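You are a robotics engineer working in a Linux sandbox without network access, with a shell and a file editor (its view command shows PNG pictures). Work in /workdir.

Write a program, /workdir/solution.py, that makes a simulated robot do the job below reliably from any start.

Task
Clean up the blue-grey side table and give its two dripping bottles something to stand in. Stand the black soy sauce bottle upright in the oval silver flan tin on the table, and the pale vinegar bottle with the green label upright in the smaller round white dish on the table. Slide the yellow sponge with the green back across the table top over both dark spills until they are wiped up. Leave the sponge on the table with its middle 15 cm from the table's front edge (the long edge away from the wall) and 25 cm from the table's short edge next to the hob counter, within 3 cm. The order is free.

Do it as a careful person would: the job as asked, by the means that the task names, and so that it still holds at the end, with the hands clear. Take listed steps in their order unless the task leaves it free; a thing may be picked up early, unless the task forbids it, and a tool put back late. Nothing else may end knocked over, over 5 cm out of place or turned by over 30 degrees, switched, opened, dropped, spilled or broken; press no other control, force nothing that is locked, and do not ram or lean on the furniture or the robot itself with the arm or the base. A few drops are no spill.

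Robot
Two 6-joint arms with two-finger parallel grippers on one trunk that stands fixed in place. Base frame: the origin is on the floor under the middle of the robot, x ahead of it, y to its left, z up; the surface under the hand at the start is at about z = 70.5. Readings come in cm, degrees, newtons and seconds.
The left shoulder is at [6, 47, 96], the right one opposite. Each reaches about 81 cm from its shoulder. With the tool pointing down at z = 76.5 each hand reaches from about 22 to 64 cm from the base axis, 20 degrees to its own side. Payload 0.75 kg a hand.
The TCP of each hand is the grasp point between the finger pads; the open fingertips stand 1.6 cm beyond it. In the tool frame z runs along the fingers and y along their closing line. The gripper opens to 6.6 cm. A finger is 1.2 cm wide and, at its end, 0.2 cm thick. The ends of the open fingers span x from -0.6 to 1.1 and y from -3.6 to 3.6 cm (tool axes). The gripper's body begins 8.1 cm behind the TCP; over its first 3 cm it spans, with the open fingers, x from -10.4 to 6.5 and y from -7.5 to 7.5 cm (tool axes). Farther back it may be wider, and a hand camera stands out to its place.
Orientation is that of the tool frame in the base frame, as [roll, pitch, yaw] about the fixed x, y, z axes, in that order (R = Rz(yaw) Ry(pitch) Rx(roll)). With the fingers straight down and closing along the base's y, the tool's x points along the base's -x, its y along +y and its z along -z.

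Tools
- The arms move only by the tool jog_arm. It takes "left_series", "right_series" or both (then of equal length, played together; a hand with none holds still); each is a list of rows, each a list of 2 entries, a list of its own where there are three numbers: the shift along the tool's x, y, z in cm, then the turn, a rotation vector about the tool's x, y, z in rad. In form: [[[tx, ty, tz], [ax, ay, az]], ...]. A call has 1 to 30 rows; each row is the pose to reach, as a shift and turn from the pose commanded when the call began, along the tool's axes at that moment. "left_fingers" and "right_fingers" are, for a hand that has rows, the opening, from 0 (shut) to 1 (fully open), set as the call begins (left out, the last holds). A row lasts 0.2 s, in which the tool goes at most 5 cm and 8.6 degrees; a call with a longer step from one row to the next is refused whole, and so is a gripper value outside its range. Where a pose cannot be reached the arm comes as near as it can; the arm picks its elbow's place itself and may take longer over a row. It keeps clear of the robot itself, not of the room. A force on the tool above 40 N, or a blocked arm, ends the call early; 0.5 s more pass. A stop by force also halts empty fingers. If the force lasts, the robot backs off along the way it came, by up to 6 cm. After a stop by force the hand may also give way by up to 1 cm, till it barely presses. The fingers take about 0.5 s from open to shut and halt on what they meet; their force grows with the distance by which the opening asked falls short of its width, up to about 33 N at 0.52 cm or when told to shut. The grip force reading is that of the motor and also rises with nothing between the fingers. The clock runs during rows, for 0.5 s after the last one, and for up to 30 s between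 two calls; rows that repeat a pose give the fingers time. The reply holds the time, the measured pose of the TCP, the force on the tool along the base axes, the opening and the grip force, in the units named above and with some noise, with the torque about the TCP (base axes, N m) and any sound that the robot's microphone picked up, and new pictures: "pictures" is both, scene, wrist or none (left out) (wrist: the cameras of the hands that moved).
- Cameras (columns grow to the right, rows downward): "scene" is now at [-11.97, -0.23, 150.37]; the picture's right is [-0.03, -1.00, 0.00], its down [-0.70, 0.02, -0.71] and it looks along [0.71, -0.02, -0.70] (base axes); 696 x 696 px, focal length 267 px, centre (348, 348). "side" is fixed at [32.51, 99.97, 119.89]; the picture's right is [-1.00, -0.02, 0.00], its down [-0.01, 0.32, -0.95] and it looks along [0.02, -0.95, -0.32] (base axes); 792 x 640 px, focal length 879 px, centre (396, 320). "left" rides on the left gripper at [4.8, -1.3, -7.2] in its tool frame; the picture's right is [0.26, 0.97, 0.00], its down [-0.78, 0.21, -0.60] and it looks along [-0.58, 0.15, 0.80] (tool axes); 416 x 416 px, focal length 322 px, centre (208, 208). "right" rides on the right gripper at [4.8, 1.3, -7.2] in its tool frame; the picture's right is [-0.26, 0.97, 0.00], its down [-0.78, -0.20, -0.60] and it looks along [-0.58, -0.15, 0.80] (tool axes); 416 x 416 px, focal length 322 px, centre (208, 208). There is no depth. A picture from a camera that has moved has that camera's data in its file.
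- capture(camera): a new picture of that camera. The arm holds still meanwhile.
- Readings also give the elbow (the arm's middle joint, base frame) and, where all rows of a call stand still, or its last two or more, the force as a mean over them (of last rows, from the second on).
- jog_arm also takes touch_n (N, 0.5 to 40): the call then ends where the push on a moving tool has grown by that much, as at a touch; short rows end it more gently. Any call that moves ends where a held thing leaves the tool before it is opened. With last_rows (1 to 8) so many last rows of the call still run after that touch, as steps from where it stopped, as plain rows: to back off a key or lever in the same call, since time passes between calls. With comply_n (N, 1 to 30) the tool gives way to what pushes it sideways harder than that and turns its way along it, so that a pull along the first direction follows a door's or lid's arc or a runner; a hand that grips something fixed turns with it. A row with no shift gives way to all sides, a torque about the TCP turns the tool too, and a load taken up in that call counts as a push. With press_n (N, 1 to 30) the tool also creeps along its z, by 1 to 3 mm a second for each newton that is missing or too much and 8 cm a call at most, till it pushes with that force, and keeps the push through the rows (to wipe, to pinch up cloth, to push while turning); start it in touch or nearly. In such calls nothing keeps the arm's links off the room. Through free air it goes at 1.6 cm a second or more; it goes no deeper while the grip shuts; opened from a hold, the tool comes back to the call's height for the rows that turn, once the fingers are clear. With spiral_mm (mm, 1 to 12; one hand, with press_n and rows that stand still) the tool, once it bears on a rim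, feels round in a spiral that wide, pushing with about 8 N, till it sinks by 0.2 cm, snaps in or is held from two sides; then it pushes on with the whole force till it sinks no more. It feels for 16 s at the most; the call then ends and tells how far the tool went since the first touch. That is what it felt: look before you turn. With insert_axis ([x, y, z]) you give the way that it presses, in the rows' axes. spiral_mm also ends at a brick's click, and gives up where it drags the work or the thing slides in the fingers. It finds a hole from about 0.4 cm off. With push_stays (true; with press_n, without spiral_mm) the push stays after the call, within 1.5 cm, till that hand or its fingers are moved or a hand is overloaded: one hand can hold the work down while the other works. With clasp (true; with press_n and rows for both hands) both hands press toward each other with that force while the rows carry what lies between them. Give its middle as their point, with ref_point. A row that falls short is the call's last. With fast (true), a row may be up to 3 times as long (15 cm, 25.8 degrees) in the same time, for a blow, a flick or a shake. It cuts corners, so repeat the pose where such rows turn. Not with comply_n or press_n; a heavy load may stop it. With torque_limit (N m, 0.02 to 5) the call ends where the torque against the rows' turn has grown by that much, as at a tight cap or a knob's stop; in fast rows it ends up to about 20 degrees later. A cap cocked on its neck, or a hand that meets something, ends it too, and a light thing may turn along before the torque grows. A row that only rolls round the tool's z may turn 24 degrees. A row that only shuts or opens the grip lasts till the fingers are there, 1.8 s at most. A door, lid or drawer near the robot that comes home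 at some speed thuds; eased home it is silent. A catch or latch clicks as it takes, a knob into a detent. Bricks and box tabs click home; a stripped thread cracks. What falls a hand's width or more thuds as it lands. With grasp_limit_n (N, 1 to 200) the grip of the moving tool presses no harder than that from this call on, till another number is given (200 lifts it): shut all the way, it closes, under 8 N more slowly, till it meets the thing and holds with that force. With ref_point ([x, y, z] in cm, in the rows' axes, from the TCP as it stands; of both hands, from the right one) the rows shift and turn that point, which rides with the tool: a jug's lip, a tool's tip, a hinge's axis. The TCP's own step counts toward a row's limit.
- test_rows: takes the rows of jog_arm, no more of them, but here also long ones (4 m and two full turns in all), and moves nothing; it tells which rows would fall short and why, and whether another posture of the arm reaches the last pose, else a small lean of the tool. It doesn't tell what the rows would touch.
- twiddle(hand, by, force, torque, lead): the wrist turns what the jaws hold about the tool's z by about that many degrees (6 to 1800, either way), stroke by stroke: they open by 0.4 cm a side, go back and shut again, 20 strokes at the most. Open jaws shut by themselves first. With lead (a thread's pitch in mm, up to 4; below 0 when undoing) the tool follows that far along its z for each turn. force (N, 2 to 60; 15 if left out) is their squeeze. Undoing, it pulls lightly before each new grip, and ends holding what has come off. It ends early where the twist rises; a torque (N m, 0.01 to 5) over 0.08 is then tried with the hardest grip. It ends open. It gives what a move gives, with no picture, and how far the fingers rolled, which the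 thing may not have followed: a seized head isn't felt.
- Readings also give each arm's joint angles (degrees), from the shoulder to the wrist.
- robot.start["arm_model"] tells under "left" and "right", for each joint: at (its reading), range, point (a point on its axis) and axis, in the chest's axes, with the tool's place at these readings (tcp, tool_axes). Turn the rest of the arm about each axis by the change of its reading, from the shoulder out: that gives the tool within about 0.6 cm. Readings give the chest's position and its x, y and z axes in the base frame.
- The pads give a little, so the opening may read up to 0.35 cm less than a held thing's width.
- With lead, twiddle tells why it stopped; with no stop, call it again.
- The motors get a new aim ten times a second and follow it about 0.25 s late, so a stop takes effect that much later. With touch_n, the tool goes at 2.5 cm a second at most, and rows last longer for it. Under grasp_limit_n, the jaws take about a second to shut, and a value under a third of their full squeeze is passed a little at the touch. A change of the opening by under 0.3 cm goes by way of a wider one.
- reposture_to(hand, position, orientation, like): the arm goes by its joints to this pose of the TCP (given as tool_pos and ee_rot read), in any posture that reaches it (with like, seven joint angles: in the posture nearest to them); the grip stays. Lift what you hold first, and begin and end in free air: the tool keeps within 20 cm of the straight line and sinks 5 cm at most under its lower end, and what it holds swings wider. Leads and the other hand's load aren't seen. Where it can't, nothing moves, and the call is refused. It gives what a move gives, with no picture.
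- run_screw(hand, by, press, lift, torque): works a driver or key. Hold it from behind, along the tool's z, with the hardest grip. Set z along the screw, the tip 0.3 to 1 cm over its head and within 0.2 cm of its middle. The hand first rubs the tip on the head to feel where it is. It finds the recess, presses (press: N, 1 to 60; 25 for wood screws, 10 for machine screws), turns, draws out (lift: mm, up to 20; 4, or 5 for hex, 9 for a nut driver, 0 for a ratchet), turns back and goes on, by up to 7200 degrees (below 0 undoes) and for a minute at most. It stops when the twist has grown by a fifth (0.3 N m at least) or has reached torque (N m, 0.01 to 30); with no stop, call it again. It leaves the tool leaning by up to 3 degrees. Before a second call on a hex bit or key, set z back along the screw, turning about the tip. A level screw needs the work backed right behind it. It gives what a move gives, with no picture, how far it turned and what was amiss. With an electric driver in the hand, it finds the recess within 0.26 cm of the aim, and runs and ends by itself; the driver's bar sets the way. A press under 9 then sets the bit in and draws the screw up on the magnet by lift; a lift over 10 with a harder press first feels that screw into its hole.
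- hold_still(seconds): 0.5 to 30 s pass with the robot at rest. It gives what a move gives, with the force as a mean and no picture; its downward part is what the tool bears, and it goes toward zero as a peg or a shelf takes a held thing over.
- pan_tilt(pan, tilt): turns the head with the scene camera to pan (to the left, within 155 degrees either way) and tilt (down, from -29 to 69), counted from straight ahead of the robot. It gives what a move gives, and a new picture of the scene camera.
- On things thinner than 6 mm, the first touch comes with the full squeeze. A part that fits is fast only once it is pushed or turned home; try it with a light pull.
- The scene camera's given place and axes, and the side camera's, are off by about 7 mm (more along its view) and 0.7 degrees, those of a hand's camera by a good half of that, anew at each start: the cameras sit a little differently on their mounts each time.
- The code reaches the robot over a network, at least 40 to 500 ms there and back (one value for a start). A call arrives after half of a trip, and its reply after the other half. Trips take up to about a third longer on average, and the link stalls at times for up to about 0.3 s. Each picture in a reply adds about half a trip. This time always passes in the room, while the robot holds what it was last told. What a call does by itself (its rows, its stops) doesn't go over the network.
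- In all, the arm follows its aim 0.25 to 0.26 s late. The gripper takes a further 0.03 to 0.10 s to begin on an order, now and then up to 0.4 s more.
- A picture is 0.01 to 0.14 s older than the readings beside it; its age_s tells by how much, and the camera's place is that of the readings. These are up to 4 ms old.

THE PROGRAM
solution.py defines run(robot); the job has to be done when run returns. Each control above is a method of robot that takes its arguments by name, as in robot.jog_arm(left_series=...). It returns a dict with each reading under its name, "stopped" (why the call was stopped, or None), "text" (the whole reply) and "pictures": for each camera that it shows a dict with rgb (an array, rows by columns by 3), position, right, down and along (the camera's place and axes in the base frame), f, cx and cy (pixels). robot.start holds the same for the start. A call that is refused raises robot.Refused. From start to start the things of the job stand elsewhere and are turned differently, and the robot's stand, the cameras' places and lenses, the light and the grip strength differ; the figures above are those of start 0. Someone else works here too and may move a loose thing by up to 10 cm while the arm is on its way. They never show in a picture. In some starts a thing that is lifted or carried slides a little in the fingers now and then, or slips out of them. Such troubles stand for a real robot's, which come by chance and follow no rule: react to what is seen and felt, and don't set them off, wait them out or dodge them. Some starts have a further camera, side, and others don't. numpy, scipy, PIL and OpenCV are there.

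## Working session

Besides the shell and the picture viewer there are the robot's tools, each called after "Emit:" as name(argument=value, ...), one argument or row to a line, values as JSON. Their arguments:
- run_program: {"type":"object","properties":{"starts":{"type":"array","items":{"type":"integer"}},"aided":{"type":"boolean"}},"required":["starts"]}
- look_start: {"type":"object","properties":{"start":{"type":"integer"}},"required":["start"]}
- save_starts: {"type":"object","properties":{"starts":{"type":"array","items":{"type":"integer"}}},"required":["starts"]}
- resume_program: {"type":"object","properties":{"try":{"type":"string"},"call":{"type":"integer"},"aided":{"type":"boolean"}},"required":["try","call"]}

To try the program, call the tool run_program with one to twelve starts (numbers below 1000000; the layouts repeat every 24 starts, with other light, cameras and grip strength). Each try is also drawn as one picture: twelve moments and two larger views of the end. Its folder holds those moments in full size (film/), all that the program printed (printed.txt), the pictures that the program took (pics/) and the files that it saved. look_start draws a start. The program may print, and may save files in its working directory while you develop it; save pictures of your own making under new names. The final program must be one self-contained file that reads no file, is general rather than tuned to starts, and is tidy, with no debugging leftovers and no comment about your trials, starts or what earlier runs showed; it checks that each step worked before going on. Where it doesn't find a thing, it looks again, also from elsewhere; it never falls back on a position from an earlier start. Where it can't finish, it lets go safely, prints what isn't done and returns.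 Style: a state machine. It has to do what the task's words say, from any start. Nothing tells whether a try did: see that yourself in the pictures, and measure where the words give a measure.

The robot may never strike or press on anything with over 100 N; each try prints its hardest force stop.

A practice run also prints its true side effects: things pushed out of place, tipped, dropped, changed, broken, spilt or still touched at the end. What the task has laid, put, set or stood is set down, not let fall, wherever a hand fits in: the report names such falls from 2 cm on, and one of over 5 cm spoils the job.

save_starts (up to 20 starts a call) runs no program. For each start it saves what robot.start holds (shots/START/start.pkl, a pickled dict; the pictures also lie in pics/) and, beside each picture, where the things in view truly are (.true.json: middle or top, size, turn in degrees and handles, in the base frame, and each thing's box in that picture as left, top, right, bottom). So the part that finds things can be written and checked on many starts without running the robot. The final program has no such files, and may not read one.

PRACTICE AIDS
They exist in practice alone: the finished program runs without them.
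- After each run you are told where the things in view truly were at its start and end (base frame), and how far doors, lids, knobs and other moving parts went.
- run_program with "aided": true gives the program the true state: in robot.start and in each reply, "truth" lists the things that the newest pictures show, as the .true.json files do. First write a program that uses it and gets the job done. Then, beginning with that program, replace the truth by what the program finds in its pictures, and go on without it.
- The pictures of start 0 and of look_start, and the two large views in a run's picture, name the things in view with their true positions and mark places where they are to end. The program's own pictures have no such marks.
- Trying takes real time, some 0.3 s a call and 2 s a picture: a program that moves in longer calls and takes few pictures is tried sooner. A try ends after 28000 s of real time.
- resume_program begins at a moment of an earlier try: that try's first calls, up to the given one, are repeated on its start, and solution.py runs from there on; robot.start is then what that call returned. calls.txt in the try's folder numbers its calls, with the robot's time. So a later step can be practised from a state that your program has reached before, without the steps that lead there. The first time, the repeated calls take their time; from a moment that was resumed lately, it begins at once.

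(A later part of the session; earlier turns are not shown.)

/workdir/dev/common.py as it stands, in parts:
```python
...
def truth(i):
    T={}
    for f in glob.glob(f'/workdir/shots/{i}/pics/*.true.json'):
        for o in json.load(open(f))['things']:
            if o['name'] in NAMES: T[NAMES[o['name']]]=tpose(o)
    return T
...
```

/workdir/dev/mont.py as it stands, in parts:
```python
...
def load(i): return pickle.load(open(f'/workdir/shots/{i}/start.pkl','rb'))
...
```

```bash
cd /workdir; cat dev/build.sh dev/common.py dev/exp_base.py dev/t9.py dev/kin0.py; cat solution.py | tail -120
```

```text
cat /workdir/parts/*.py > /workdir/dev/sol.py
import json,pickle,glob,sys
from sol import *
from mont import mont,load
np.set_printoptions(precision=2,suppress=True,linewidth=170)
NAMES={'soy sauce bottle':'soy','cane vinegar bottle':'vinegar','flan mould':'tin','dipping dish':'dish','sponge':'sponge','side table top':'table'}
def tpose(o):
    if 'top' in o: return Pose(np.array(o['top']))
    if 'corners' in o:
        c=np.array(o['corners'])[:,:2];e=max([c[1]-c[0],c[2]-c[1]],key=norm);yaw=heading(e)
    else: yaw=o.get('yaw',0)
    return Pose(at_height(o['centre'],70.5),turn(UP*yaw))
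def truth(i):
    T={}
    for f in glob.glob(f'/workdir/shots/{i}/pics/*.true.json'):
        for o in json.load(open(f))['things']:
            if o['name'] in NAMES: T[NAMES[o['name']]]=tpose(o)
    return T
OUT={'soy':partial(capped_bottle_outline,'soy'),'vinegar':partial(capped_bottle_outline,'vinegar'),'tin':partial(vessel_outline,'tin'),'dish':partial(vessel_outline,'dish'),'sponge':sponge_outline,'table':table_outline}
def world_outline(T,eye):
    return [Edge(e.tone,e.contrast,p.world(e.points),p.world(e.inner)) for n,p in T.items() for e in OUT[n](p.local(eye))]
def draw(view,items,k=3,crop=None,gain=90):
    im=cv2.resize(np.clip(view.rgb*gain,0,255).astype(np.uint8),None,fx=k,fy=k,interpolation=cv2.INTER_CUBIC)
    for o,p in items:
        for e in o(p.local(view.camera.pos)):
            for u,v in (view.project(p.world(e.points))+.5)*k:
                if abs(u)<1e4 and abs(v)<1e4: cv2.circle(im,(int(u),int(v)),1,(255,0,255),-1)
    if crop is not None:
        (u,v),a,b=((view.project(crop[0]))*k).astype(int),int(crop[1]*k),int(crop[2]*k)
        im=im[max(0,v-b):v+b,max(0,u-a):u+a]
    return im
def true_view(pic,T,search=6,rot=1,cam=None,hidden=None,reaches=(4,3,2,2),slack=1,shift=.7):
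    v=View(pic,cam);c=Pose(v.camera.pos)
    Tl={n:c.inverse()@p for n,p in T.items()}
    f=fit_outline(v,partial(world_outline,Tl),c,freedom([shift]*3,[rot]*3),search,reaches,hidden,slack)
    old=v.camera;v.camera=c@f.pose.inverse()@v.camera
    return v,f,v.camera.pos-old.pos,turn_vector(v.camera.rot@old.rot.T)
def tool(s,h): return Pose(np.array(s[h+'_tool_pos']),Rotation.from_euler('xyz',s[h+'_ee_rot'],degrees=True).as_matrix())
def mount_of(s,h):
    pic=s['pictures'][h];v=View(pic);t=tool(s,h)
    f=fit_outline(v,finger_outline,t,freedom([.3]*3,[.3]*3),35,(10,6,3,2),slack=2)
    return f.pose.inverse()@v.camera,f
def fmask(v,tp):
    return v.cover(*[tp.world(np.array([[-.2,3.25,1.75],[1.2,3.25,1.75],[1.2,3.7,1.75],[-1.2,3.25,-4.5],[2.4,3.25,-4.5],[2.4,7,-4.5],[-1.2,7,-4.5]])*[1,s,1]) for s in(-1,1)])
def draw_table(v,tb,k=3,r=(220,95)):
    im=draw(v,[(OUT[n],p) for n,p in tb.things.items() if n in OUT]+[(table_outline,tb.pose)],k)
    for sp in tb.spills:
        for u,w in (v.project(sp[::3])+.5)*k: cv2.circle(im,(int(u),int(w)),0,(0,255,255),-1)
    for n in('caddy','spare bottle'):
        if n in tb.things:
            for u,w in (v.project(bodies_of(n,tb.things[n])[0])+.5)*k: cv2.circle(im,(int(u),int(w)),1,(255,255,0),-1)
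    u,w=((v.project(tb.mark)+.5)*k).astype(int);cv2.drawMarker(im,(int(u),int(w)),(255,255,255),0,8)
    u,w=(v.project(tb.pose.pos-[6,0,0])*k).astype(int);return im[max(0,w-int(r[1]*k)):w+int(r[1]*k),max(0,u-int(r[0]*k)):u+int(r[0]*k)]
import pickle, numpy as np
from scipy.spatial.transform import Rotation as Rot
np.set_printoptions(precision=2,suppress=True,linewidth=160)
SH={'left':np.array([6,47.,96]),'right':np.array([6,-47.,96])}
def tool_R(az,pitch,roll=0):
    a,p=np.radians(az),np.radians(pitch)
    z=np.array([np.cos(a)*np.cos(p),np.sin(a)*np.cos(p),-np.sin(p)]);y=np.array([-np.sin(a),np.cos(a),0])
    return np.stack([np.cross(y,z),y,z],1)@Rot.from_euler('z',roll,degrees=True).as_matrix()
class B:
    def __init__(s,robot):
        s.r=robot;s.last=robot.start;s.log=[('start',{},robot.start)];s.T={};s.upd(robot.start)
    def upd(s,r):
        t=r.get('truth') or []
        if isinstance(t,dict): t=t.get('things',[])
        for o in t: s.T[o['name']]=o
    def call(s,name,**k):
        try: r=getattr(s.r,name)(**k)
        except s.r.Refused as e:
            print('REFUSED',name,e);return None
        s.log.append((name,k,r));s.upd(r)
        if 'left_tool_pos' in r or 'right_tool_pos' in r: s.last={**s.last,**r}
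        if r.get('stopped'): print('STOPPED',r['stopped'])
        return r
    def pose(s,h): return np.array(s.last[h+'_tool_pos']),Rot.from_euler('xyz',s.last[h+'_ee_rot'],degrees=True).as_matrix()
    def rows(s,h,p,R,step=3,hold=1):
        p0,R0=s.pose(h);d=R0.T@(np.array(p)-p0);w=Rot.from_matrix(R0.T@R).as_rotvec() if R is not None else np.zeros(3)
        n=int(min(30-hold,max(1,np.ceil(max(np.linalg.norm(d)/step,np.degrees(np.linalg.norm(w))/7)))))
        return [[(d*t).tolist(),(w*t).tolist()] for t in list(np.arange(1,n+1)/n)+[1]*hold]
    def move(s,h,p,R=None,step=3,hold=1,f=None,tag='',**k):
        k[h+'_series']=s.rows(h,p,R,step,hold)
        if f is not None:k[h+'_fingers']=f
        r=s.call('jog_arm',**k);p1,R1=s.pose(h)
        print(len(s.log)-1,tag,h,'t',s.last['time_s'],'at',p1,'err',p1-p,np.degrees(Rot.from_matrix(R1@R.T).as_rotvec()) if R is not None else '','F',s.last[h+'_force'],'w',s.last[h+'_width'],s.last[h+'_grip_force'])
        return r
    def save(s): pickle.dump(s.log,open('log.pkl','wb'))
from common import *
import time
ims=[]
for i in range(20):
    s=load(i);T=truth(i);pic=s['pictures']['scene'];t0=time.time();r=locate_table(pic)
    if r is None: print(i,'no table');continue
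    tb=Table(*r);v=View(pic,tb.camera);t1=time.time()
    hid=v.cover(*[tool(s,h).world(np.vstack([box(1,4,[2]),box(4,8,[-6,-11]),box(10,3,[-12,-25])])) for h in HANDS])
    tb.survey(v,hid)
    print(i,'%.1f %.1f'%(t1-t0,time.time()-t1),'tab',(tb.pose.pos-T['table'].pos)[:2],*[f"{n[:3]}{'*' if n in tb.well_seen else ''} {(tb.things[n].pos-T[n].pos)[:2].round(1)}"+(' %.0f'%wrap(tb.things[n].yaw-T[n].yaw,180) if n in('tin','sponge') else '') if n in tb.things else n+' NONE' for n in('soy','vinegar','tin','dish','sponge')],[len(x)//16 for x in tb.spills],*[tb.pose.local(tb.things[n].pos)[:2].round() for n in('caddy','spare bottle') if n in tb.things])
    if i in(2,3,10,13,17,18): ims.append(draw_table(v,tb,2))
mont(ims,2,'/workdir/v/a.png')
import numpy as np,pickle
from scipy.spatial.transform import Rotation as Rot
np.set_printoptions(precision=2,suppress=True,linewidth=170)
J=[0,1,3,4,5,6]
class K:
    def __init__(s,st,h):
        m=st['arm_model'][h];C=np.array(st['chest axes']).T;c=np.array(st['chest position'])
        s.q0=np.array(m['at'])[J];s.pt=np.array(m['point'])[J]@C.T+c;s.ax=np.array(m['axis'])[J]@C.T;s.ax/=np.linalg.norm(s.ax,axis=1)[:,None]
        s.p=C@m['tcp']+c;s.R=C@Rot.from_matrix(np.array(m['tool_axes']).T).as_matrix()
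    def fk(s,q):
        R=np.eye(3);t=np.zeros(3);A=[];P=[]
        for a,p,d in zip(s.ax,s.pt,np.radians(q-s.q0)):
            A.append(R@a);P.append(R@p+t);r=Rot.from_rotvec(a*d).as_matrix();t=t+R@(p-r@p);R=R@r
        p=R@s.p+t;A=np.array(A);P=np.array(P)
        return p,R@s.R,np.vstack([np.cross(A,p-P).T,A.T])
    def ik(s,p,R,q):
        q=q.copy()
        for i in range(30):
            p1,R1,Jm=s.fk(q);e=np.r_[p-p1,20*Rot.from_matrix(R@R1.T).as_rotvec()];Jm[3:]*=20
            q+=np.degrees(np.linalg.solve(Jm.T@Jm+.05*np.eye(6),Jm.T@e))
        return q
if __name__=='__main__':
    L=pickle.load(open('/workdir/runs/002_start0/log.pkl','rb'));st=L[0][2];h='right';k=K(st,h)
    pc=np.array(st[h+'_tool_pos'])+[0.1,0.15,.35];Rc=np.diag([-1.,1,-1])
    for i,(n,a,r) in enumerate(L):
        if n=='jog_arm' and h+'_series' in a:
            d,w=a[h+'_series'][-1];pc=pc+Rc@d;Rc=Rc@Rot.from_rotvec(w).as_matrix()
        elif n!='start': continue
        q=np.array(r[h+'_joint angles'])[J];p,R,Jm=k.fk(q);Rr=Rot.from_euler('xyz',r[h+'_ee_rot'],degrees=True).as_matrix()
        tau=Jm.T@np.r_[np.array(r[h+'_force'])/100,r[h+'_torque']]
        print(i,q,'meas-cmd',q-k.ik(pc,Rc,q),'tau',tau,'fk',p-r[h+'_tool_pos'])
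    for i in range(20):
        s=pickle.load(open(f'/workdir/shots/{i}/start.pkl','rb'));print(s['left_ee_rot'],s['right_ee_rot'],s['right_force'],s['right_tool_pos'],np.hypot(*s['right_tool_pos'][:2]).round(2))
import pickle, numpy as np
from scipy.spatial.transform import Rotation as Rot
np.set_printoptions(precision=2,suppress=True,linewidth=160)
SH={'left':np.array([6,47.,96]),'right':np.array([6,-47.,96])}
def tool_R(az,pitch,roll=0):
    a,p=np.radians(az),np.radians(pitch)
    z=np.array([np.cos(a)*np.cos(p),np.sin(a)*np.cos(p),-np.sin(p)]);y=np.array([-np.sin(a),np.cos(a),0])
    return np.stack([np.cross(y,z),y,z],1)@Rot.from_euler('z',roll,degrees=True).as_matrix()
class B:
    def __init__(s,robot):
        s.r=robot;s.last=robot.start;s.log=[('start',{},robot.start)];s.T={};s.upd(robot.start)
    def upd(s,r):
        t=r.get('truth') or []
        if isinstance(t,dict): t=t.get('things',[])
        for o in t: s.T[o['name']]=o
    def call(s,name,**k):
        try: r=getattr(s.r,name)(**k)
        except s.r.Refused as e:
            print('REFUSED',name,e);return None
        s.log.append((name,k,r));s.upd(r)
        if 'left_tool_pos' in r or 'right_tool_pos' in r: s.last={**s.last,**r}
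        if r.get('stopped'): print('STOPPED',r['stopped'])
        return r
    def pose(s,h): return np.array(s.last[h+'_tool_pos']),Rot.from_euler('xyz',s.last[h+'_ee_rot'],degrees=True).as_matrix()
    def rows(s,h,p,R,step=3,hold=1):
        p0,R0=s.pose(h);d=R0.T@(np.array(p)-p0);w=Rot.from_matrix(R0.T@R).as_rotvec() if R is not None else np.zeros(3)
        n=int(min(30-hold,max(1,np.ceil(max(np.linalg.norm(d)/step,np.degrees(np.linalg.norm(w))/7)))))
        return [[(d*t).tolist(),(w*t).tolist()] for t in list(np.arange(1,n+1)/n)+[1]*hold]
    def move(s,h,p,R=None,step=3,hold=1,f=None,tag='',**k):
        k[h+'_series']=s.rows(h,p,R,step,hold)
        if f is not None:k[h+'_fingers']=f
        r=s.call('jog_arm',**k);p1,R1=s.pose(h)
        print(len(s.log)-1,tag,h,'t',s.last['time_s'],'at',p1,'err',p1-p,np.degrees(Rot.from_matrix(R1@R.T).as_rotvec()) if R is not None else '','F',s.last[h+'_force'],'w',s.last[h+'_width'],s.last[h+'_grip_force'])
        return r
    def save(s): pickle.dump(s.log,open('log.pkl','wb'))
def run(robot):
    b=B(robot)
    try: go(b)
    finally: b.save()
def az(h,p): return np.degrees(np.arctan2(p[1]-SH[h][1],p[0]-SH[h][0]))
def go(b):
    r=b.move('left',[30,38,108],tool_R(-20,90));print(r['text'],list(r))
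    b.move('right',[30,-38,108],tool_R(20,90))
    r=b.call('capture',camera='scene');print(r['text'],list(r))
    for bn,cn in (('soy sauce bottle','flan mould'),('cane vinegar bottle','dipping dish')):
        h='right';c=np.array(b.T[bn]['centre']);g=np.array([c[0],c[1],90.6]);R=tool_R(az(h,g),40)
        pre=g-R[:,2]*7
        print(b.call('test_rows',right_series=b.rows(h,pre+[0,0,8],R))['text'])
        b.move(h,pre+[0,0,8],R)
        b.move(h,pre,R);b.move(h,pre,R);b.move(h,pre,R,pictures='both')
        b.move(h,g,R,step=1);b.move(h,g,R,pictures='wrist');b.call('capture',camera='side')
        r=b.move(h,b.pose(h)[0],None,f=0,hold=4,pictures='wrist',tag='close');b.call('capture',camera='side');print(b.T[bn])
        b.move(h,g+[0,0,3],R,step=.7,tag='lift',pictures='both');print(b.T[bn])
        b.move(h,g+[0,0,6],R,step=.7,tag='lift');b.call('capture',camera='side');print(b.T[bn])
        t=np.array(b.T[cn]['centre']);t[2]=96.6;R=tool_R(az(h,t),40)
        eye=t+[-8,25,4];
        b.move('left',eye,tool_R(-70,75))
        b.move(h,t,R,step=1.5,pictures='both');print(b.T[bn])
        for i in range(3):
            e=np.array(b.T[cn]['centre'])-b.T[bn]['centre'];e[2]=75.5-b.T[bn]['foot_top_z'][0]
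            b.move(h,b.pose(h)[0]+e,R,step=.5,pictures='scene');print(b.T[bn])
        b.call('capture',camera='side');b.call('capture',camera='left')
        for i in range(7):
            b.move(h,b.pose(h)[0]+[0,0,-1],None,step=.4,tag='down');b.call('capture',camera='left');print(b.T[bn],b.T[cn]['centre'])
        b.call('capture',camera='side')
        r=b.move(h,b.pose(h)[0],None,f=1,hold=4,pictures='both',tag='open');print(b.T[bn],r['text'])
        b.move(h,b.pose(h)[0]-R[:,2]*7,None,step=1);b.move(h,b.pose(h)[0]+[-5,-5,8],None)
        b.call('capture',camera='side');b.call('capture',camera='left');print(b.T[bn],b.T[cn])
```

View /workdir/start0/pics/000_scene.png

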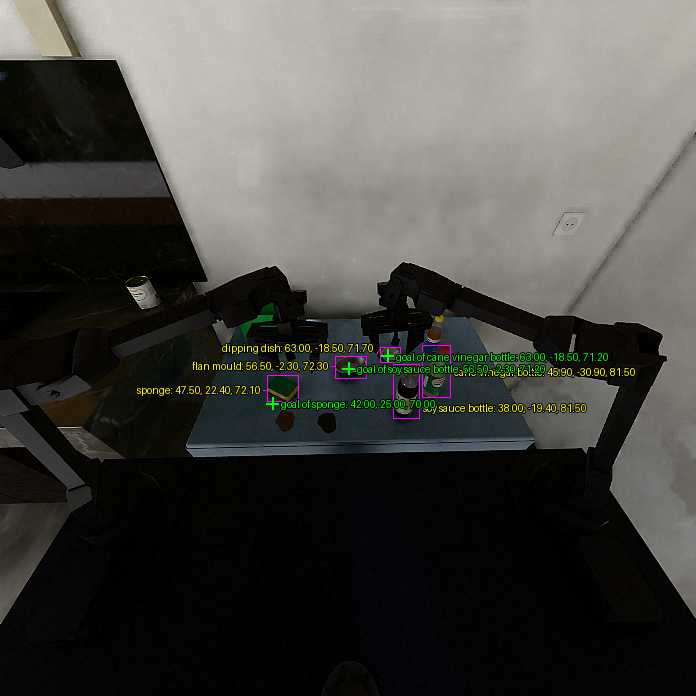

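```bash
cd /workdir; ls runs/002_start0 runs/002_start0/pics | head -150; cat runs/002_start0/printed.txt | cut -c1-220 | head -120; cat dev/mont.py dev/t8.py
```

```text
runs/002_start0:
calls.txt
film
film.png
log.pkl
pics
printed.txt
solution.py

runs/002_start0/pics:
000_left.json
000_left.png
000_right.json
000_right.png
000_scene.json
000_scene.png
000_side.json
000_side.png
004_scene.json
004_scene.png
010_right.json
010_right.png
010_scene.json
010_scene.png
012_right.json
012_right.png
013_side.json
013_side.png
014_right.json
014_right.png
016_side.json
016_side.png
017_right.json
017_right.png
017_scene.json
017_scene.png
019_side.json
019_side.png
022_right.json
022_right.png
022_scene.json
022_scene.png
023_scene.json
023_scene.png
024_scene.json
024_scene.png
025_scene.json
025_scene.png
026_side.json
026_side.png
027_left.json
027_left.png
029_left.json
029_left.png
032_left.json
032_left.png
034_left.json
034_left.png
036_left.json
036_left.png
039_left.json
039_left.png
041_left.json
041_left.png
043_left.json
043_left.png
044_side.json
044_side.png
046_right.json
046_right.png
046_scene.json
046_scene.png
049_side.json
049_side.png
051_left.json
051_left.png
057_right.json
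057_right.png
057_scene.json
057_scene.png
059_right.json
059_right.png
060_side.json
060_side.png
061_right.json
061_right.png
063_side.json
063_side.png
064_right.json
064_right.png
064_scene.json
064_scene.png
066_side.json
066_side.png
069_right.json
069_right.png
069_scene.json
069_scene.png
070_scene.json
070_scene.png
071_scene.json
071_scene.png
072_scene.json
072_scene.png
073_side.json
073_side.png
074_left.json
074_left.png
076_left.json
076_left.png
079_left.json
079_left.png
081_left.json
081_left.png
083_left.json
083_left.png
086_left.json
086_left.png
088_left.json
088_left.png
090_left.json
090_left.png
091_side.json
091_side.png
092_right.json
092_right.png
092_scene.json
092_scene.png
095_side.json
095_side.png
096_left.json
096_left.png
1  left t 2.9 at [ 30.07  37.87 107.6 ] err [ 0.07 -0.13 -0.4 ] [-0.68  0.46  0.1 ] F [9.5, -5.2, 5.7] w 6.6 0.1
time_s: 2.9
left_tool_pos: [30.07, 37.87, 107.6]
left_ee_rot: [-179.2, -0.2, 160.1]
left_force: [9.5, -5.2, 5.7]
left_torque: [0.01, -0.11, 0.03]
left_width: 6.6
left_grip_force: 0.1
left_joint angles: [20.2, -19.0, 0.0, 106.6, 0.8, 92.7, 0.3]
left_elbow: [2.1, 48.4, 126.33]
right_tool_pos: [33.37, -11.9, 104.39]
right_ee_rot: [-179.4, -0.4, -180.0]
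right_force: [2.1, 1.6, 1.0]
right_torque: [-0.09, 0.25, 0.0]
right_width: 6.6
right_grip_force: 0.0
right_joint angles: [52.1, 17.7, 0.0, 69.2, 0.0, 93.8, 52.0]
right_elbow: [15.09, -35.32, 122.78]
left joints allow a turn about the tool's z of: [170.0, -170.0]
chest position: [-0.01, 0.01, 96.01]
chest axes: [[1.0, 0.0, 0.0], [0.0, 1.0, 0.0], [0.0, 0.0, 1.0]]
head pan, tilt: [-1.5, 44.7] ['stopped', 'text', 'time_s', 'left_tool_pos', 'left_ee_rot', 'left_force', 'left_torque', 'left_width', 'left_grip_force', 'left_joint angles', 'left_elbow', 'right_tool_pos', 'right_ee_rot'
2  right t 5.8 at [ 30.3  -38.06 107.83] err [ 0.3  -0.06 -0.17] [ 0.5   0.39 -0.1 ] F [10.9, 5.8, 3.9] w 6.6 0.0
taken ['stopped', 'text', 'taken', 'truth', 'pictures']
every row is in reach
5  right t 9.6 at [ 33.62 -23.03 103.74] err [-0.32 -0.13  0.64] [ 0.17 -0.78  0.06] F [1.4, -0.5, 5.6] w 6.6 0.1
6  right t 11.3 at [ 33.7  -22.7   95.38] err [-0.24  0.2   0.28] [ 0.18 -0.11  0.1 ] F [-2.2, -0.1, 5.6] w 6.6 0.0
7  right t 12.6 at [ 33.99 -22.84  95.05] err [ 0.05  0.06 -0.05] [-0.01 -0.28 -0.01] F [-0.7, 1.8, 7.5] w 6.6 0.1
8  right t 13.9 at [ 33.99 -22.92  95.  ] err [ 0.05 -0.02 -0.1 ] [-0.19 -0.17  0.02] F [-0.2, 0.2, 2.6] w 6.6 0.0
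9  right t 16.7 at [ 37.72 -19.83  90.22] err [-0.28 -0.43 -0.38] [-0.69  0.6  -0.03] F [-7.5, -7.8, 3.5] w 6.6 0.1
10  right t 18.0 at [ 37.95 -19.45  90.59] err [-0.05 -0.05 -0.01] [ 0.07  0.32 -0.27] F [-7.9, -5.3, 1.9] w 6.6 0.0
12 close right t 21.0 at [ 38.01 -19.34  90.63] err [0.06 0.11 0.04]  F [-7.1, -6.1, 1.2] w 2.42 32.8
{'name': 'soy sauce bottle', 'centre': [37.6, -18.9, 81.6], 'size': [6.2, 6.2, 22.0], 'yaw': -165.0, 'tilt': 3, 'foot_top_z': [70.4, 92.8]}
14 lift right t 23.8 at [ 37.7  -19.58  91.71] err [-0.3  -0.18 -1.89] [-1.57  1.82  0.12] F [1.6, 0.8, -16.0] w 2.41 32.8
{'name': 'soy sauce bottle', 'centre': [37.3, -19.6, 82.7], 'size': [6.2, 6.2, 22.0], 'yaw': -164.0, 'tilt': 4, 'foot_top_z': [71.5, 93.9]}
15 lift right t 26.9 at [ 38.06 -19.46  96.65] err [ 0.06 -0.06  0.05] [0.05 0.04 0.1 ] F [2.0, 1.1, -15.5] w 2.41 33.4
{'name': 'soy sauce bottle', 'centre': [38.0, -19.2, 87.7], 'size': [6.2, 6.2, 22.0], 'yaw': -164.0, 'tilt': 4, 'foot_top_z': [76.4, 99.0]}
17  left t 30.3 at [ 48.54  23.01 100.96] err [0.04 0.31 0.36] [ 0.01 -0.31  0.28] F [-13.6, 8.1, -5.0] w 6.6 0.0
18  right t 34.8 at [56.64 -2.22 97.9 ] err [0.14 0.08 1.3 ] [ 0.73 -0.83 -0.31] F [-18.0, -15.6, -5.7] w 2.41 33.0
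{'name': 'soy sauce bottle', 'centre': [56.6, -2.0, 88.8], 'size': [6.2, 6.2, 22.0], 'yaw': -165.0, 'tilt': 5, 'foot_top_z': [77.5, 100.2]}
19  right t 37.4 at [56.46 -2.33 96.65] err [-0.08  0.19  0.75] [ 0.28 -0.42  0.11] F [1.3, 2.6, 2.5] w 2.41 33.1
{'name': 'soy sauce bottle', 'centre': [56.3, -2.1, 87.6], 'size': [6.2, 6.2, 22.0], 'yaw': -165.0, 'tilt': 5, 'foot_top_z': [76.3, 98.9]}
20  right t 39.0 at [56.6  -2.52 95.59] err [-0.06  0.01 -0.26] [-0.1   0.31  0.14] F [-7.5, -6.1, -0.7] w 2.41 32.9
{'name': 'soy sauce bottle', 'centre': [56.4, -2.4, 86.5], 'size': [6.2, 6.2, 22.0], 'yaw': -165.0, 'tilt': 4, 'foot_top_z': [75.2, 97.8]}
21  right t 40.5 at [56.68 -2.46 95.62] err [-0.02 -0.04 -0.27] [-0.22  0.34  0.16] F [-13.7, -12.2, -3.1] w 2.41 33.3
{'name': 'soy sauce bottle', 'centre': [56.5, -2.4, 86.6], 'size': [6.2, 6.2, 22.0], 'yaw': -165.0, 'tilt': 4, 'foot_top_z': [75.3, 97.9]}
24 down right t 43.4 at [56.88 -2.41 95.16] err [0.2  0.05 0.54]  F [1.9, 1.9, 1.3] w 2.41 33.1
{'name': 'soy sauce bottle', 'centre': [56.7, -2.2, 86.1], 'size': [6.2, 6.2, 22.0], 'yaw': -165.0, 'tilt': 5, 'foot_top_z': [74.7, 97.4]} [56.5, -2.3, 72.3]
26 down right t 45.7 at [56.87 -2.53 94.17] err [-0.01 -0.12  0.01]  F [1.4, 0.5, 1.8] w 2.41 32.7
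{'name': 'soy sauce bottle', 'centre': [56.7, -2.3, 85.1], 'size': [6.2, 6.2, 22.0], 'yaw': -165.0, 'tilt': 5, 'foot_top_z': [73.8, 96.4]} [56.5, -2.3, 72.3]
28 down right t 47.9 at [56.86 -2.52 93.12] err [-0.01  0.01 -0.05]  F [0.9, 0.2, 1.7] w 2.41 33.0
{'name': 'soy sauce bottle', 'centre': [56.7, -2.3, 84.1], 'size': [6.2, 6.2, 22.0], 'yaw': -165.0, 'tilt': 5, 'foot_top_z': [72.7, 95.4]} [56.5, -2.3, 72.3]
30 down right t 50.1 at [56.8  -2.56 92.11] err [-0.06 -0.04 -0.01]  F [-1.0, -1.2, 1.5] w 2.41 33.1
{'name': 'soy sauce bottle', 'centre': [56.6, -2.3, 83.0], 'size': [6.2, 6.2, 22.0], 'yaw': -165.0, 'tilt': 5, 'foot_top_z': [71.7, 94.4]} [56.6, -2.3, 72.3]
32 down right t 52.3 at [56.84 -2.51 91.12] err [0.04 0.05 0.01]  F [2.4, 0.1, 2.7] w 2.41 32.6
{'name': 'soy sauce bottle', 'centre': [56.6, -2.3, 82.1], 'size': [6.2, 6.2, 22.0], 'yaw': -165.0, 'tilt': 5, 'foot_top_z': [70.8, 93.4]} [56.8, -2.2, 72.3]
34 down right t 54.5 at [57.   -2.35 91.11] err [0.16 0.16 0.99]  F [-1.8, -1.6, 6.4] w 2.4 32.9
{'name': 'soy sauce bottle', 'centre': [56.7, -2.1, 82.1], 'size': [6.2, 6.2, 22.0], 'yaw': -165.0, 'tilt': 5, 'foot_top_z': [70.7, 93.4]} [56.9, -2.2, 72.3]
36 down right t 56.7 at [57.14 -2.22 91.09] err [0.14 0.13 0.98]  F [3.9, 2.2, 9.4] w 2.4 33.5
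{'name': 'soy sauce bottle', 'centre': [56.8, -2.0, 82.1], 'size': [6.2, 6.2, 22.0], 'yaw': -165.0, 'tilt': 5, 'foot_top_z': [70.7, 93.4]} [56.9, -2.1, 72.3]
39 open right t 59.9 at [57.1  -2.43 90.1 ] err [-0.04 -0.21 -0.99]  F [2.0, 0.5, 5.0] w 6.58 0.1
{'name': 'soy sauce bottle', 'centre': [57.4, -2.7, 81.9], 'size': [6.2, 6.2, 22.0], 'yaw': -166.0, 'tilt': 0, 'foot_top_z': [70.9, 92.9]} time_s: 59.9
left_tool_pos: [48.72, 22.81, 100.92]
left_ee_rot: [179.7, 15.0, 110.0]
left_force: [-2.4, 1.8, -0.2]
left_mean force: [-3.63, 1.72, -0.09]
left_torque: [-0.03, -0.07, -0.01]
left_width: 6.6
left_grip_force: 0.1
left_joint angles: [25.4, 18.8, 0.0, 75.6, 10.6, 74.9, -46.5]
left_elbow: [19.78, 40.39, 122.49]
right_tool_pos: [57.1, -2.43, 90.1]
right_ee_rot: [-179.4, 51.4, -138.2]
right_force: [2.0, 0.5, 5.0]
right_mean force: [2.21, 0.82, 4.8]
right_torque: [0.11, -0.02, -0.02]
right_width: 6.58
right_grip_force: 0.1
right_joint angles: [41.1, 42.2, 0.0, 70.7, -0.1, 15.8, -0.4]
right_elbow: [24.5, -30.91, 114.22]
right joints allow a turn about the tool's z of: [180.0, -170.0]
chest position: [-0.01, 0.01, 96.01]
chest axes: [[1.0, 0.0, 0.0], [0.0, 1.0, 0.0], [0.0, 0.0, 1.0]]
head pan, tilt: [-1.5, 44.7]
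40  right t 62.8 at [53.07 -5.95 92.13] err [-0.01  0.03 -2.47]  F [14.5, 13.2, -3.9] w 6.58 0.1
41  right t 64.6 at [ 47.91 -10.72 100.45] err [-0.16  0.23  0.32]  F [11.5, 11.3, -2.1] w 6.58 0.1
{'name': 'soy sauce bottle', 'centre': [57.4, -2.9, 81.9], 'size': [6.2, 6.2, 22.0], 'yaw': -169.0, 'tilt': 0, 'foot_top_z': [70.9, 92.9]} {'name': 'flan mould', 'centre': [56.9, -2.1, 72.3], 'size': [12.2, 8.0, 3.6], 'y
every row is in reach
45  right t 68.8 at [ 41.08 -33.34 103.81] err [ 0.15 -0.43  0.71] [ 1.18 -0.39  0.18] F [11.4, 6.3, 0.9] w 6.58 0.1
46  right t 70.7 at [ 40.66 -32.66  95.74] err [-0.27  0.25  0.64] [ 0.53 -0.97  0.28] F [0.2, 1.3, 6.6] w 6.58 0.0
47  right t 71.9 at [ 40.77 -32.98  94.94] err [-0.16 -0.07 -0.16] [-0.04  0.09 -0.17] F [-5.7, -2.0, 1.1] w 6.58 0.0
48  right t 73.4 at [ 40.9  -32.97  94.87] err [-0.03 -0.06 -0.23] [-0.21  0.35 -0.25] F [-6.2, -2.2, 1.1] w 6.58 0.1
49  right t 76.2 at [ 45.86 -31.16  90.52] err [-0.04 -0.26 -0.08] [-0.38  0.6  -0.23] F [-9.0, -4.8, 3.9] w 6.58 0.1
50  right t 77.5 at [ 46.09 -30.76  90.94] err [0.19 0.14 0.34] [ 0.28 -0.86  0.35] F [-1.0, 0.7, 5.6] w 6.58 0.0
52 close right t 80.5 at [ 46.08 -30.77  90.92] err [-0.01 -0.01 -0.02]  F [-3.3, -2.9, 1.2] w 2.42 32.4
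{'name': 'cane vinegar bottle', 'centre': [45.6, -30.4, 81.6], 'size': [6.2, 6.2, 22.0], 'yaw': -68.0, 'tilt': 3, 'foot_top_z': [70.4, 92.8]}
54 lift right t 83.1 at [ 45.5  -31.04  91.59] err [-0.4  -0.14 -2.01] [-1.14  2.45  0.28] F [2.4, 1.0, -15.0] w 2.41 32.8
{'name': 'cane vinegar bottle', 'centre': [45.1, -30.9, 82.4], 'size': [6.2, 6.2, 22.0], 'yaw': -67.0, 'tilt': 3, 'foot_top_z': [71.2, 93.5]}
55 lift right t 86.2 at [ 45.94 -31.03  96.44] err [ 0.04 -0.13 -0.16] [-0.07  0.19 -0.17] F [2.5, 0.0, -14.5] w 2.41 33.1
{'name': 'cane vinegar bottle', 'centre': [45.9, -30.8, 87.2], 'size': [6.2, 6.2, 22.0], 'yaw': -68.0, 'tilt': 4, 'foot_top_z': [75.9, 98.5]}
57  left t 88.7 at [ 53.44  10.41 101.21] err [-1.56  3.91  0.61] [-0.15 -0.77 -0.02] F [-10.5, 8.6, -2.7] w 6.6 0.1
58  right t 92.8 at [ 62.97 -18.58  98.38] err [-0.03 -0.08  1.78] [ 0.01 -1.   -0.2 ] F [-17.3, -9.9, -6.4] w 2.41 32.9
{'name': 'cane vinegar bottle', 'centre': [63.1, -18.3, 89.1], 'size': [6.2, 6.2, 22.0], 'yaw': -65.0, 'tilt': 6, 'foot_top_z': [77.7, 100.5]}
59  right t 95.2 at [ 63.06 -18.46  96.69] err [0.19 0.32 0.51] [ 0.5  -0.42  0.34] F [0.8, 2.2, 2.3] w 2.41 32.9
{'name': 'cane vinegar bottle', 'centre': [63.0, -18.0, 87.4], 'size': [6.2, 6.2, 22.0], 'yaw': -64.0, 'tilt': 5, 'foot_top_z': [76.0, 98.7]}
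60  right t 96.9 at [ 63.02 -18.95  96.11] err [-0.04  0.01 -0.08] [ 0.15 -0.15  0.01] F [-3.6, -1.3, -1.1] w 2.41 33.0
{'name': 'cane vinegar bottle', 'centre': [62.9, -18.5, 86.8], 'size': [6.2, 6.2, 22.0], 'yaw': -64.0, 'tilt': 5, 'foot_top_z': [75.5, 98.1]}
61  right t 98.4 at [ 62.99 -18.96  96.01] err [-0.13 -0.01 -0.1 ] [0.06 0.03 0.01] F [-7.7, -3.8, -1.1] w 2.41 33.0
{'name': 'cane vinegar bottle', 'centre': [62.9, -18.6, 86.7], 'size': [6.2, 6.2, 22.0], 'yaw': -64.0, 'tilt': 5, 'foot_top_z': [75.4, 98.0]}
64 down right t 101.3 at [ 63.06 -18.94  95.21] err [0.07 0.02 0.2 ]  F [2.0, 0.3, 2.1] w 2.41 33.2
{'name': 'cane vinegar bottle', 'centre': [62.9, -18.6, 85.9], 'size': [6.2, 6.2, 22.0], 'yaw': -64.0, 'tilt': 5, 'foot_top_z': [74.5, 97.2]} [63.0, -18.5, 71.7]
66 down right t 103.6 at [ 63.14 -18.93  94.29] err [0.08 0.01 0.08]  F [2.3, 0.3, 1.1] w 2.41 32.6
{'name': 'cane vinegar bottle', 'centre': [63.0, -18.5, 84.9], 'size': [6.2, 6.2, 22.0], 'yaw': -64.0, 'tilt': 5, 'foot_top_z': [73.6, 96.3]} [63.0, -18.5, 71.7]
68 down right t 105.8 at [ 63.2  -18.91  93.29] err [0.06 0.02 0.  ]  F [1.6, 0.9, 2.8] w 2.41 32.8
{'name': 'cane vinegar bottle', 'centre': [63.1, -18.5, 83.9], 'size': [6.2, 6.2, 22.0], 'yaw': -64.0, 'tilt': 5, 'foot_top_z': [72.6, 95.3]} [63.0, -18.5, 71.7]
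70 down right t 108.0 at [ 63.14 -18.96  92.23] err [-0.06 -0.05 -0.06]  F [2.2, 0.0, 2.6] w 2.41 33.6
{'name': 'cane vinegar bottle', 'centre': [63.0, -18.5, 82.9], 'size': [6.2, 6.2, 22.0], 'yaw': -64.0, 'tilt': 5, 'foot_top_z': [71.6, 94.2]} [63.3, -18.7, 71.7]
72 down right t 110.2 at [ 63.25 -18.85  91.85] err [0.11 0.11 0.62]  F [1.2, 2.0, 5.7] w 2.41 32.5
{'name': 'cane vinegar bottle', 'centre': [63.0, -18.4, 82.5], 'size': [6.2, 6.2, 22.0], 'yaw': -64.0, 'tilt': 4, 'foot_top_z': [71.2, 93.8]} [63.6, -18.7, 71.7]
74 down right t 112.5 at [ 63.48 -18.76  91.86] err [0.23 0.09 1.01]  F [-0.7, 0.9, 9.0] w 2.41 32.9
import pickle,numpy as np,cv2,sys
def load(i): return pickle.load(open(f'/workdir/shots/{i}/start.pkl','rb'))
def mont(ims,cols,path,scale=1):
    h=max(i.shape[0] for i in ims);w=max(i.shape[1] for i in ims)
    rows=(len(ims)+cols-1)//cols
    M=np.zeros((rows*h,cols*w,3),np.uint8)
    for k,im in enumerate(ims):
        if im.ndim==2: im=np.dstack([im]*3)
        M[k//cols*h:k//cols*h+im.shape[0],k%cols*w:k%cols*w+im.shape[1]]=im
    if scale!=1: M=cv2.resize(M,None,fx=scale,fy=scale,interpolation=cv2.INTER_AREA if scale<1 else cv2.INTER_CUBIC)
    cv2.imwrite(path,M[...,::-1])
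def proj(c,P):
    P=np.atleast_2d(P)-c['position'];z=P@c['along']
    return np.stack([c['cx']+c['f']*(P@c['right'])/z,c['cy']+c['f']*(P@c['down'])/z],-1)
if __name__=='__main__':
    S=[load(i) for i in range(20)]
    ims=[]
    for s in S:
        c=s['pictures']['scene'];u,v=proj(c,[50,-3,70.5])[0].astype(int)
        ims.append(c['rgb'][v-150:v+120,max(0,u-250):u+250])
    mont(ims[:12],3,'v/a.png');mont(ims[12:],3,'v/b.png')
    mont([s['pictures']['left']['rgb'] for s in S],5,'v/c.png',.9)
    mont([s['pictures']['right']['rgb'] for s in S],5,'v/d.png',.9)
from common import *
ims=[]
for i in range(20):
  s=load(i);T=truth(i)
  for h in HANDS:
    M,f=mount_of(s,h);t=tool(s,h);pic=s['pictures'][h];v0=View(pic,t@M)
    v,g,dp,dr=true_view(pic,T,45,3,t@M,fmask(v0,t),(14,10,7,5,3,2,2),1.5,1.)
    tt=v.camera@M.inverse();az=turn(UP*heading(t.pos-[6,47 if h=='left' else -47,0]))
    print(i,h[0],'fing %.2f'%f.support,M.pos-t.local(pic['position']),'w %.2f'%g.support,'dp',(tt.pos-t.pos)@az,'dr',dr@az)
    if i in(1,5,8,12): ims.append(draw(v,[(OUT[n],p) for n,p in T.items()]+[(finger_outline,tt)],1))
mont(ims,4,'/workdir/v/a.png')
```

View /workdir/runs/002_start0/film.png

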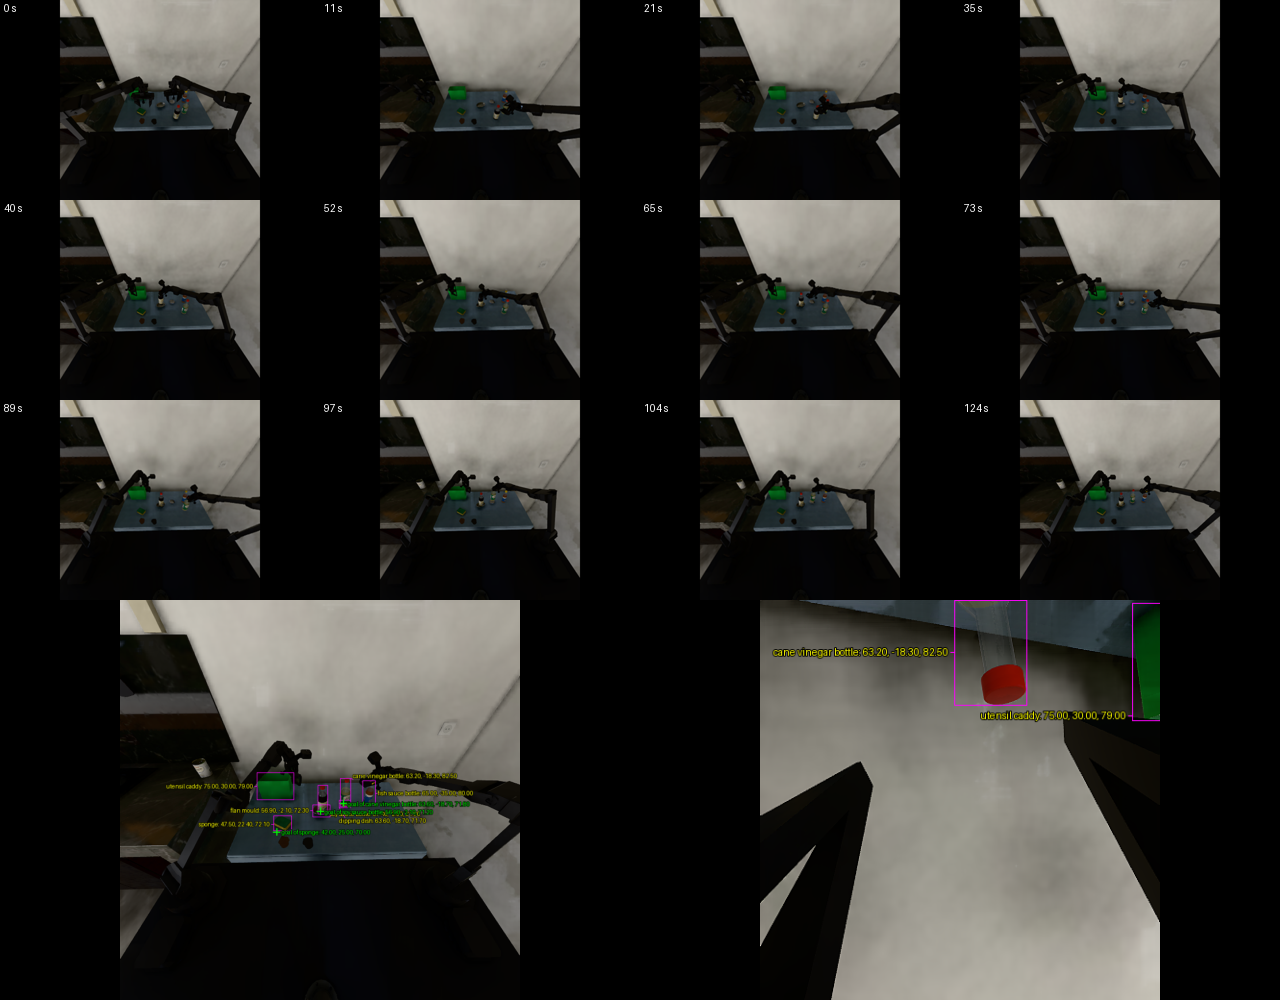

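```bash
cd /workdir/dev; cat > t10.py <<'E'
from common import *
for i in range(20):
    T=truth(i);s=load(i)
    print(i,*[f"{n[:3]} ({T[n].pos[0]:.0f},{T[n].pos[1]:.0f}"+(f",{T[n].yaw:.0f})" if n in('tin','sponge') else ')') for n in('table','soy','tin','vinegar','dish','sponge')], s['head pan, tilt'], np.round(s['pictures']['scene']['position']), round(s['pictures']['scene']['f']), s['pictures']['scene']['rgb'].shape[:2],round(s['pictures']['left']['f']), s['pictures']['left']['rgb'].shape[:2])
print(load(0)['arm_model'])
E
python t10.py
```

```text
0 tab (58,-5) soy (38,-19) tin (56,-2,110) vin (46,-31) dis (63,-18) spo (48,22,60) [-1.5, 44.7] [-12.  -0. 150.] 267 (696, 696) 322 (416, 416)
1 tab (63,-5) soy (37,-5) tin (61,-5,-9) vin (41,-29) dis (55,-23) spo (54,9,164) [-0.6, 49.9] [-12.  -0. 150.] 261 (696, 696) 322 (416, 416)
2 tab (53,0) soy (44,1) tin (57,8,6) vin (28,-30) dis (46,-17) spo (46,24,5) [-2.5, 55.8] [-13.  -0. 148.] 278 (696, 696) 322 (416, 416)
3 tab (58,0) soy (38,-6) tin (60,8,-98) vin (42,-24) dis (48,-5) spo (58,24,48) [-2.0, 40.2] [-12.  -0. 151.] 263 (696, 696) 322 (416, 416)
4 tab (58,0) soy (31,-8) tin (48,5,-109) vin (42,-20) dis (58,-9) spo (48,25,125) [0.5, 49.7] [-12.   0. 150.] 336 (696, 696) 322 (416, 416)
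5 tab (58,-10) soy (32,-9) tin (52,-10,-55) vin (40,-41) dis (63,-29) spo (51,10,145) [-9.4, 45.9] [-12.  -1. 150.] 292 (696, 696) 322 (416, 416)
6 tab (58,0) soy (32,-1) tin (55,4,-134) vin (36,-31) dis (55,-20) spo (48,29,38) [0.2, 44.7] [-12.   0. 150.] 302 (696, 696) 322 (416, 416)
7 tab (58,-10) soy (33,-18) tin (54,-7,86) vin (32,-33) dis (42,-33) spo (49,11,121) [-9.4, 51.7] [-13.  -1. 149.] 343 (696, 696) 322 (416, 416)
8 tab (58,5) soy (32,3) tin (64,10,127) vin (45,-19) dis (47,-6) spo (56,26,148) [2.4, 57.6] [-13.   0. 149.] 316 (696, 696) 322 (416, 416)
9 tab (63,0) soy (42,-1) tin (61,-2,7) vin (45,-27) dis (58,-19) spo (62,22,100) [-2.0, 44.2] [-12.  -0. 150.] 272 (696, 696) 322 (416, 416)
10 tab (53,-5) soy (29,-8) tin (60,2,25) vin (30,-27) dis (47,-15) spo (42,2,125) [-4.7, 60.2] [-14.  -1. 148.] 348 (696, 696) 322 (416, 416)
11 tab (63,0) soy (45,-14) tin (49,2,-86) vin (50,-26) dis (59,-10) spo (61,16,115) [-1.0, 40.1] [-12.  -0. 151.] 279 (696, 696) 322 (416, 416)
12 tab (63,-10) soy (36,-9) tin (68,-16,139) vin (45,-34) dis (58,-35) spo (63,11,67) [-8.0, 43.1] [-12.  -1. 151.] 322 (696, 696) 322 (416, 416)
13 tab (58,-10) soy (45,-7) tin (57,-10,-94) vin (37,-24) dis (59,-30) spo (54,18,89) [-8.3, 44.0] [-12.  -1. 150.] 324 (696, 696) 322 (416, 416)
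14 tab (58,-5) soy (37,-9) tin (58,-3,48) vin (39,-29) dis (56,-21) spo (51,16,17) [-3.5, 48.6] [-12.  -1. 150.] 280 (696, 696) 322 (416, 416)
15 tab (63,-5) soy (36,-7) tin (56,-6,175) vin (44,-35) dis (62,-25) spo (59,7,170) [-2.6, 49.1] [-12.  -0. 150.] 309 (696, 696) 322 (416, 416)
16 tab (63,-5) soy (40,-6) tin (54,-2,-100) vin (41,-23) dis (70,-19) spo (62,17,153) [-5.4, 52.6] [-13.  -1. 149.] 332 (696, 696) 322 (416, 416)
17 tab (53,0) soy (35,-6) tin (58,0,78) vin (28,-18) dis (37,-17) spo (49,18,77) [-0.5, 51.8] [-13.  -0. 149.] 361 (696, 696) 322 (416, 416)
18 tab (53,0) soy (26,-1) tin (52,1,10) vin (28,-10) dis (47,-16) spo (50,18,139) [-0.3, 51.1] [-13.  -0. 149.] 339 (696, 696) 322 (416, 416)
19 tab (53,-5) soy (30,-10) tin (48,-1,53) vin (39,-28) dis (50,-24) spo (48,23,54) [-5.4, 47.7] [-12.  -1. 150.] 283 (696, 696) 322 (416, 416)
{'left': {'at': [59.94, 12.29, 0.0, 72.23, 0.04, 96.13, 59.89], 'range': [[-175.0, 175.0], [-104.0, 70.0], [0.0, 0.0], [2.0, 178.0], [-175.0, 175.0], [-105.0, 126.0], [-175.0, 175.0]], 'point': [[6.0, 47.0, -4.8], [6.0, 47.0, 0.0], [6.0, 47.0, 0.0], [12.11, 36.44, 28.04], [22.09, 19.2, 29.95], [27.07, 10.59, 30.91], [27.01, 10.69, 20.43]], 'axis': [[0.0, 0.0, -1.0], [0.8655, 0.5009, 0.0], [0.0, 0.0, 0.0], [0.8655, 0.5009, 0.0], [-0.4986, 0.8616, -0.0954], [0.8656, 0.5008, -0.0006], [0.0063, -0.0096, 0.9999]], 'slides': [False, False, False, False, False, False, False], 'tcp': [26.95, 10.78, 10.93], 'tool_axes': [[-1.0, 0.0002, 0.0055], [0.0002, 1.0, 0.0096], [-0.0055, 0.0096, -0.9999]]}, 'right': {'at': [52.07, 17.74, 0.0, 69.15, 0.02, 93.81, 52.03], 'range': [[-175.0, 175.0], [-104.0, 70.0], [0.0, 0.0], [2.0, 178.0], [-175.0, 175.0], [-105.0, 126.0], [-175.0, 175.0]], 'point': [[6.0, -47.0, -4.81], [6.0, -47.0, 0.0], [6.0, -47.0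, 0.0], [15.11, -35.31, 26.76], [27.38, -19.56, 27.84], [33.52, -11.69, 28.38], [33.44, -11.79, 17.91]], 'axis': [[0.0, 0.0, 1.0], [-0.7888, 0.6146, 0.0], [0.0, 0.0, 0.0], [-0.7888, 0.6146, 0.0], [0.6137, 0.7876, 0.0542], [-0.7888, 0.6146, 0.0003], [-0.0079, -0.0095, -0.9999]], 'slides': [False, False, False, False, False, False, False], 'tcp': [33.37, -11.88, 8.41], 'tool_axes': [[-1.0, 0.0, 0.0071], [-0.0001, 1.0, -0.0095], [-0.0071, -0.0095, -0.9999]]}}
```

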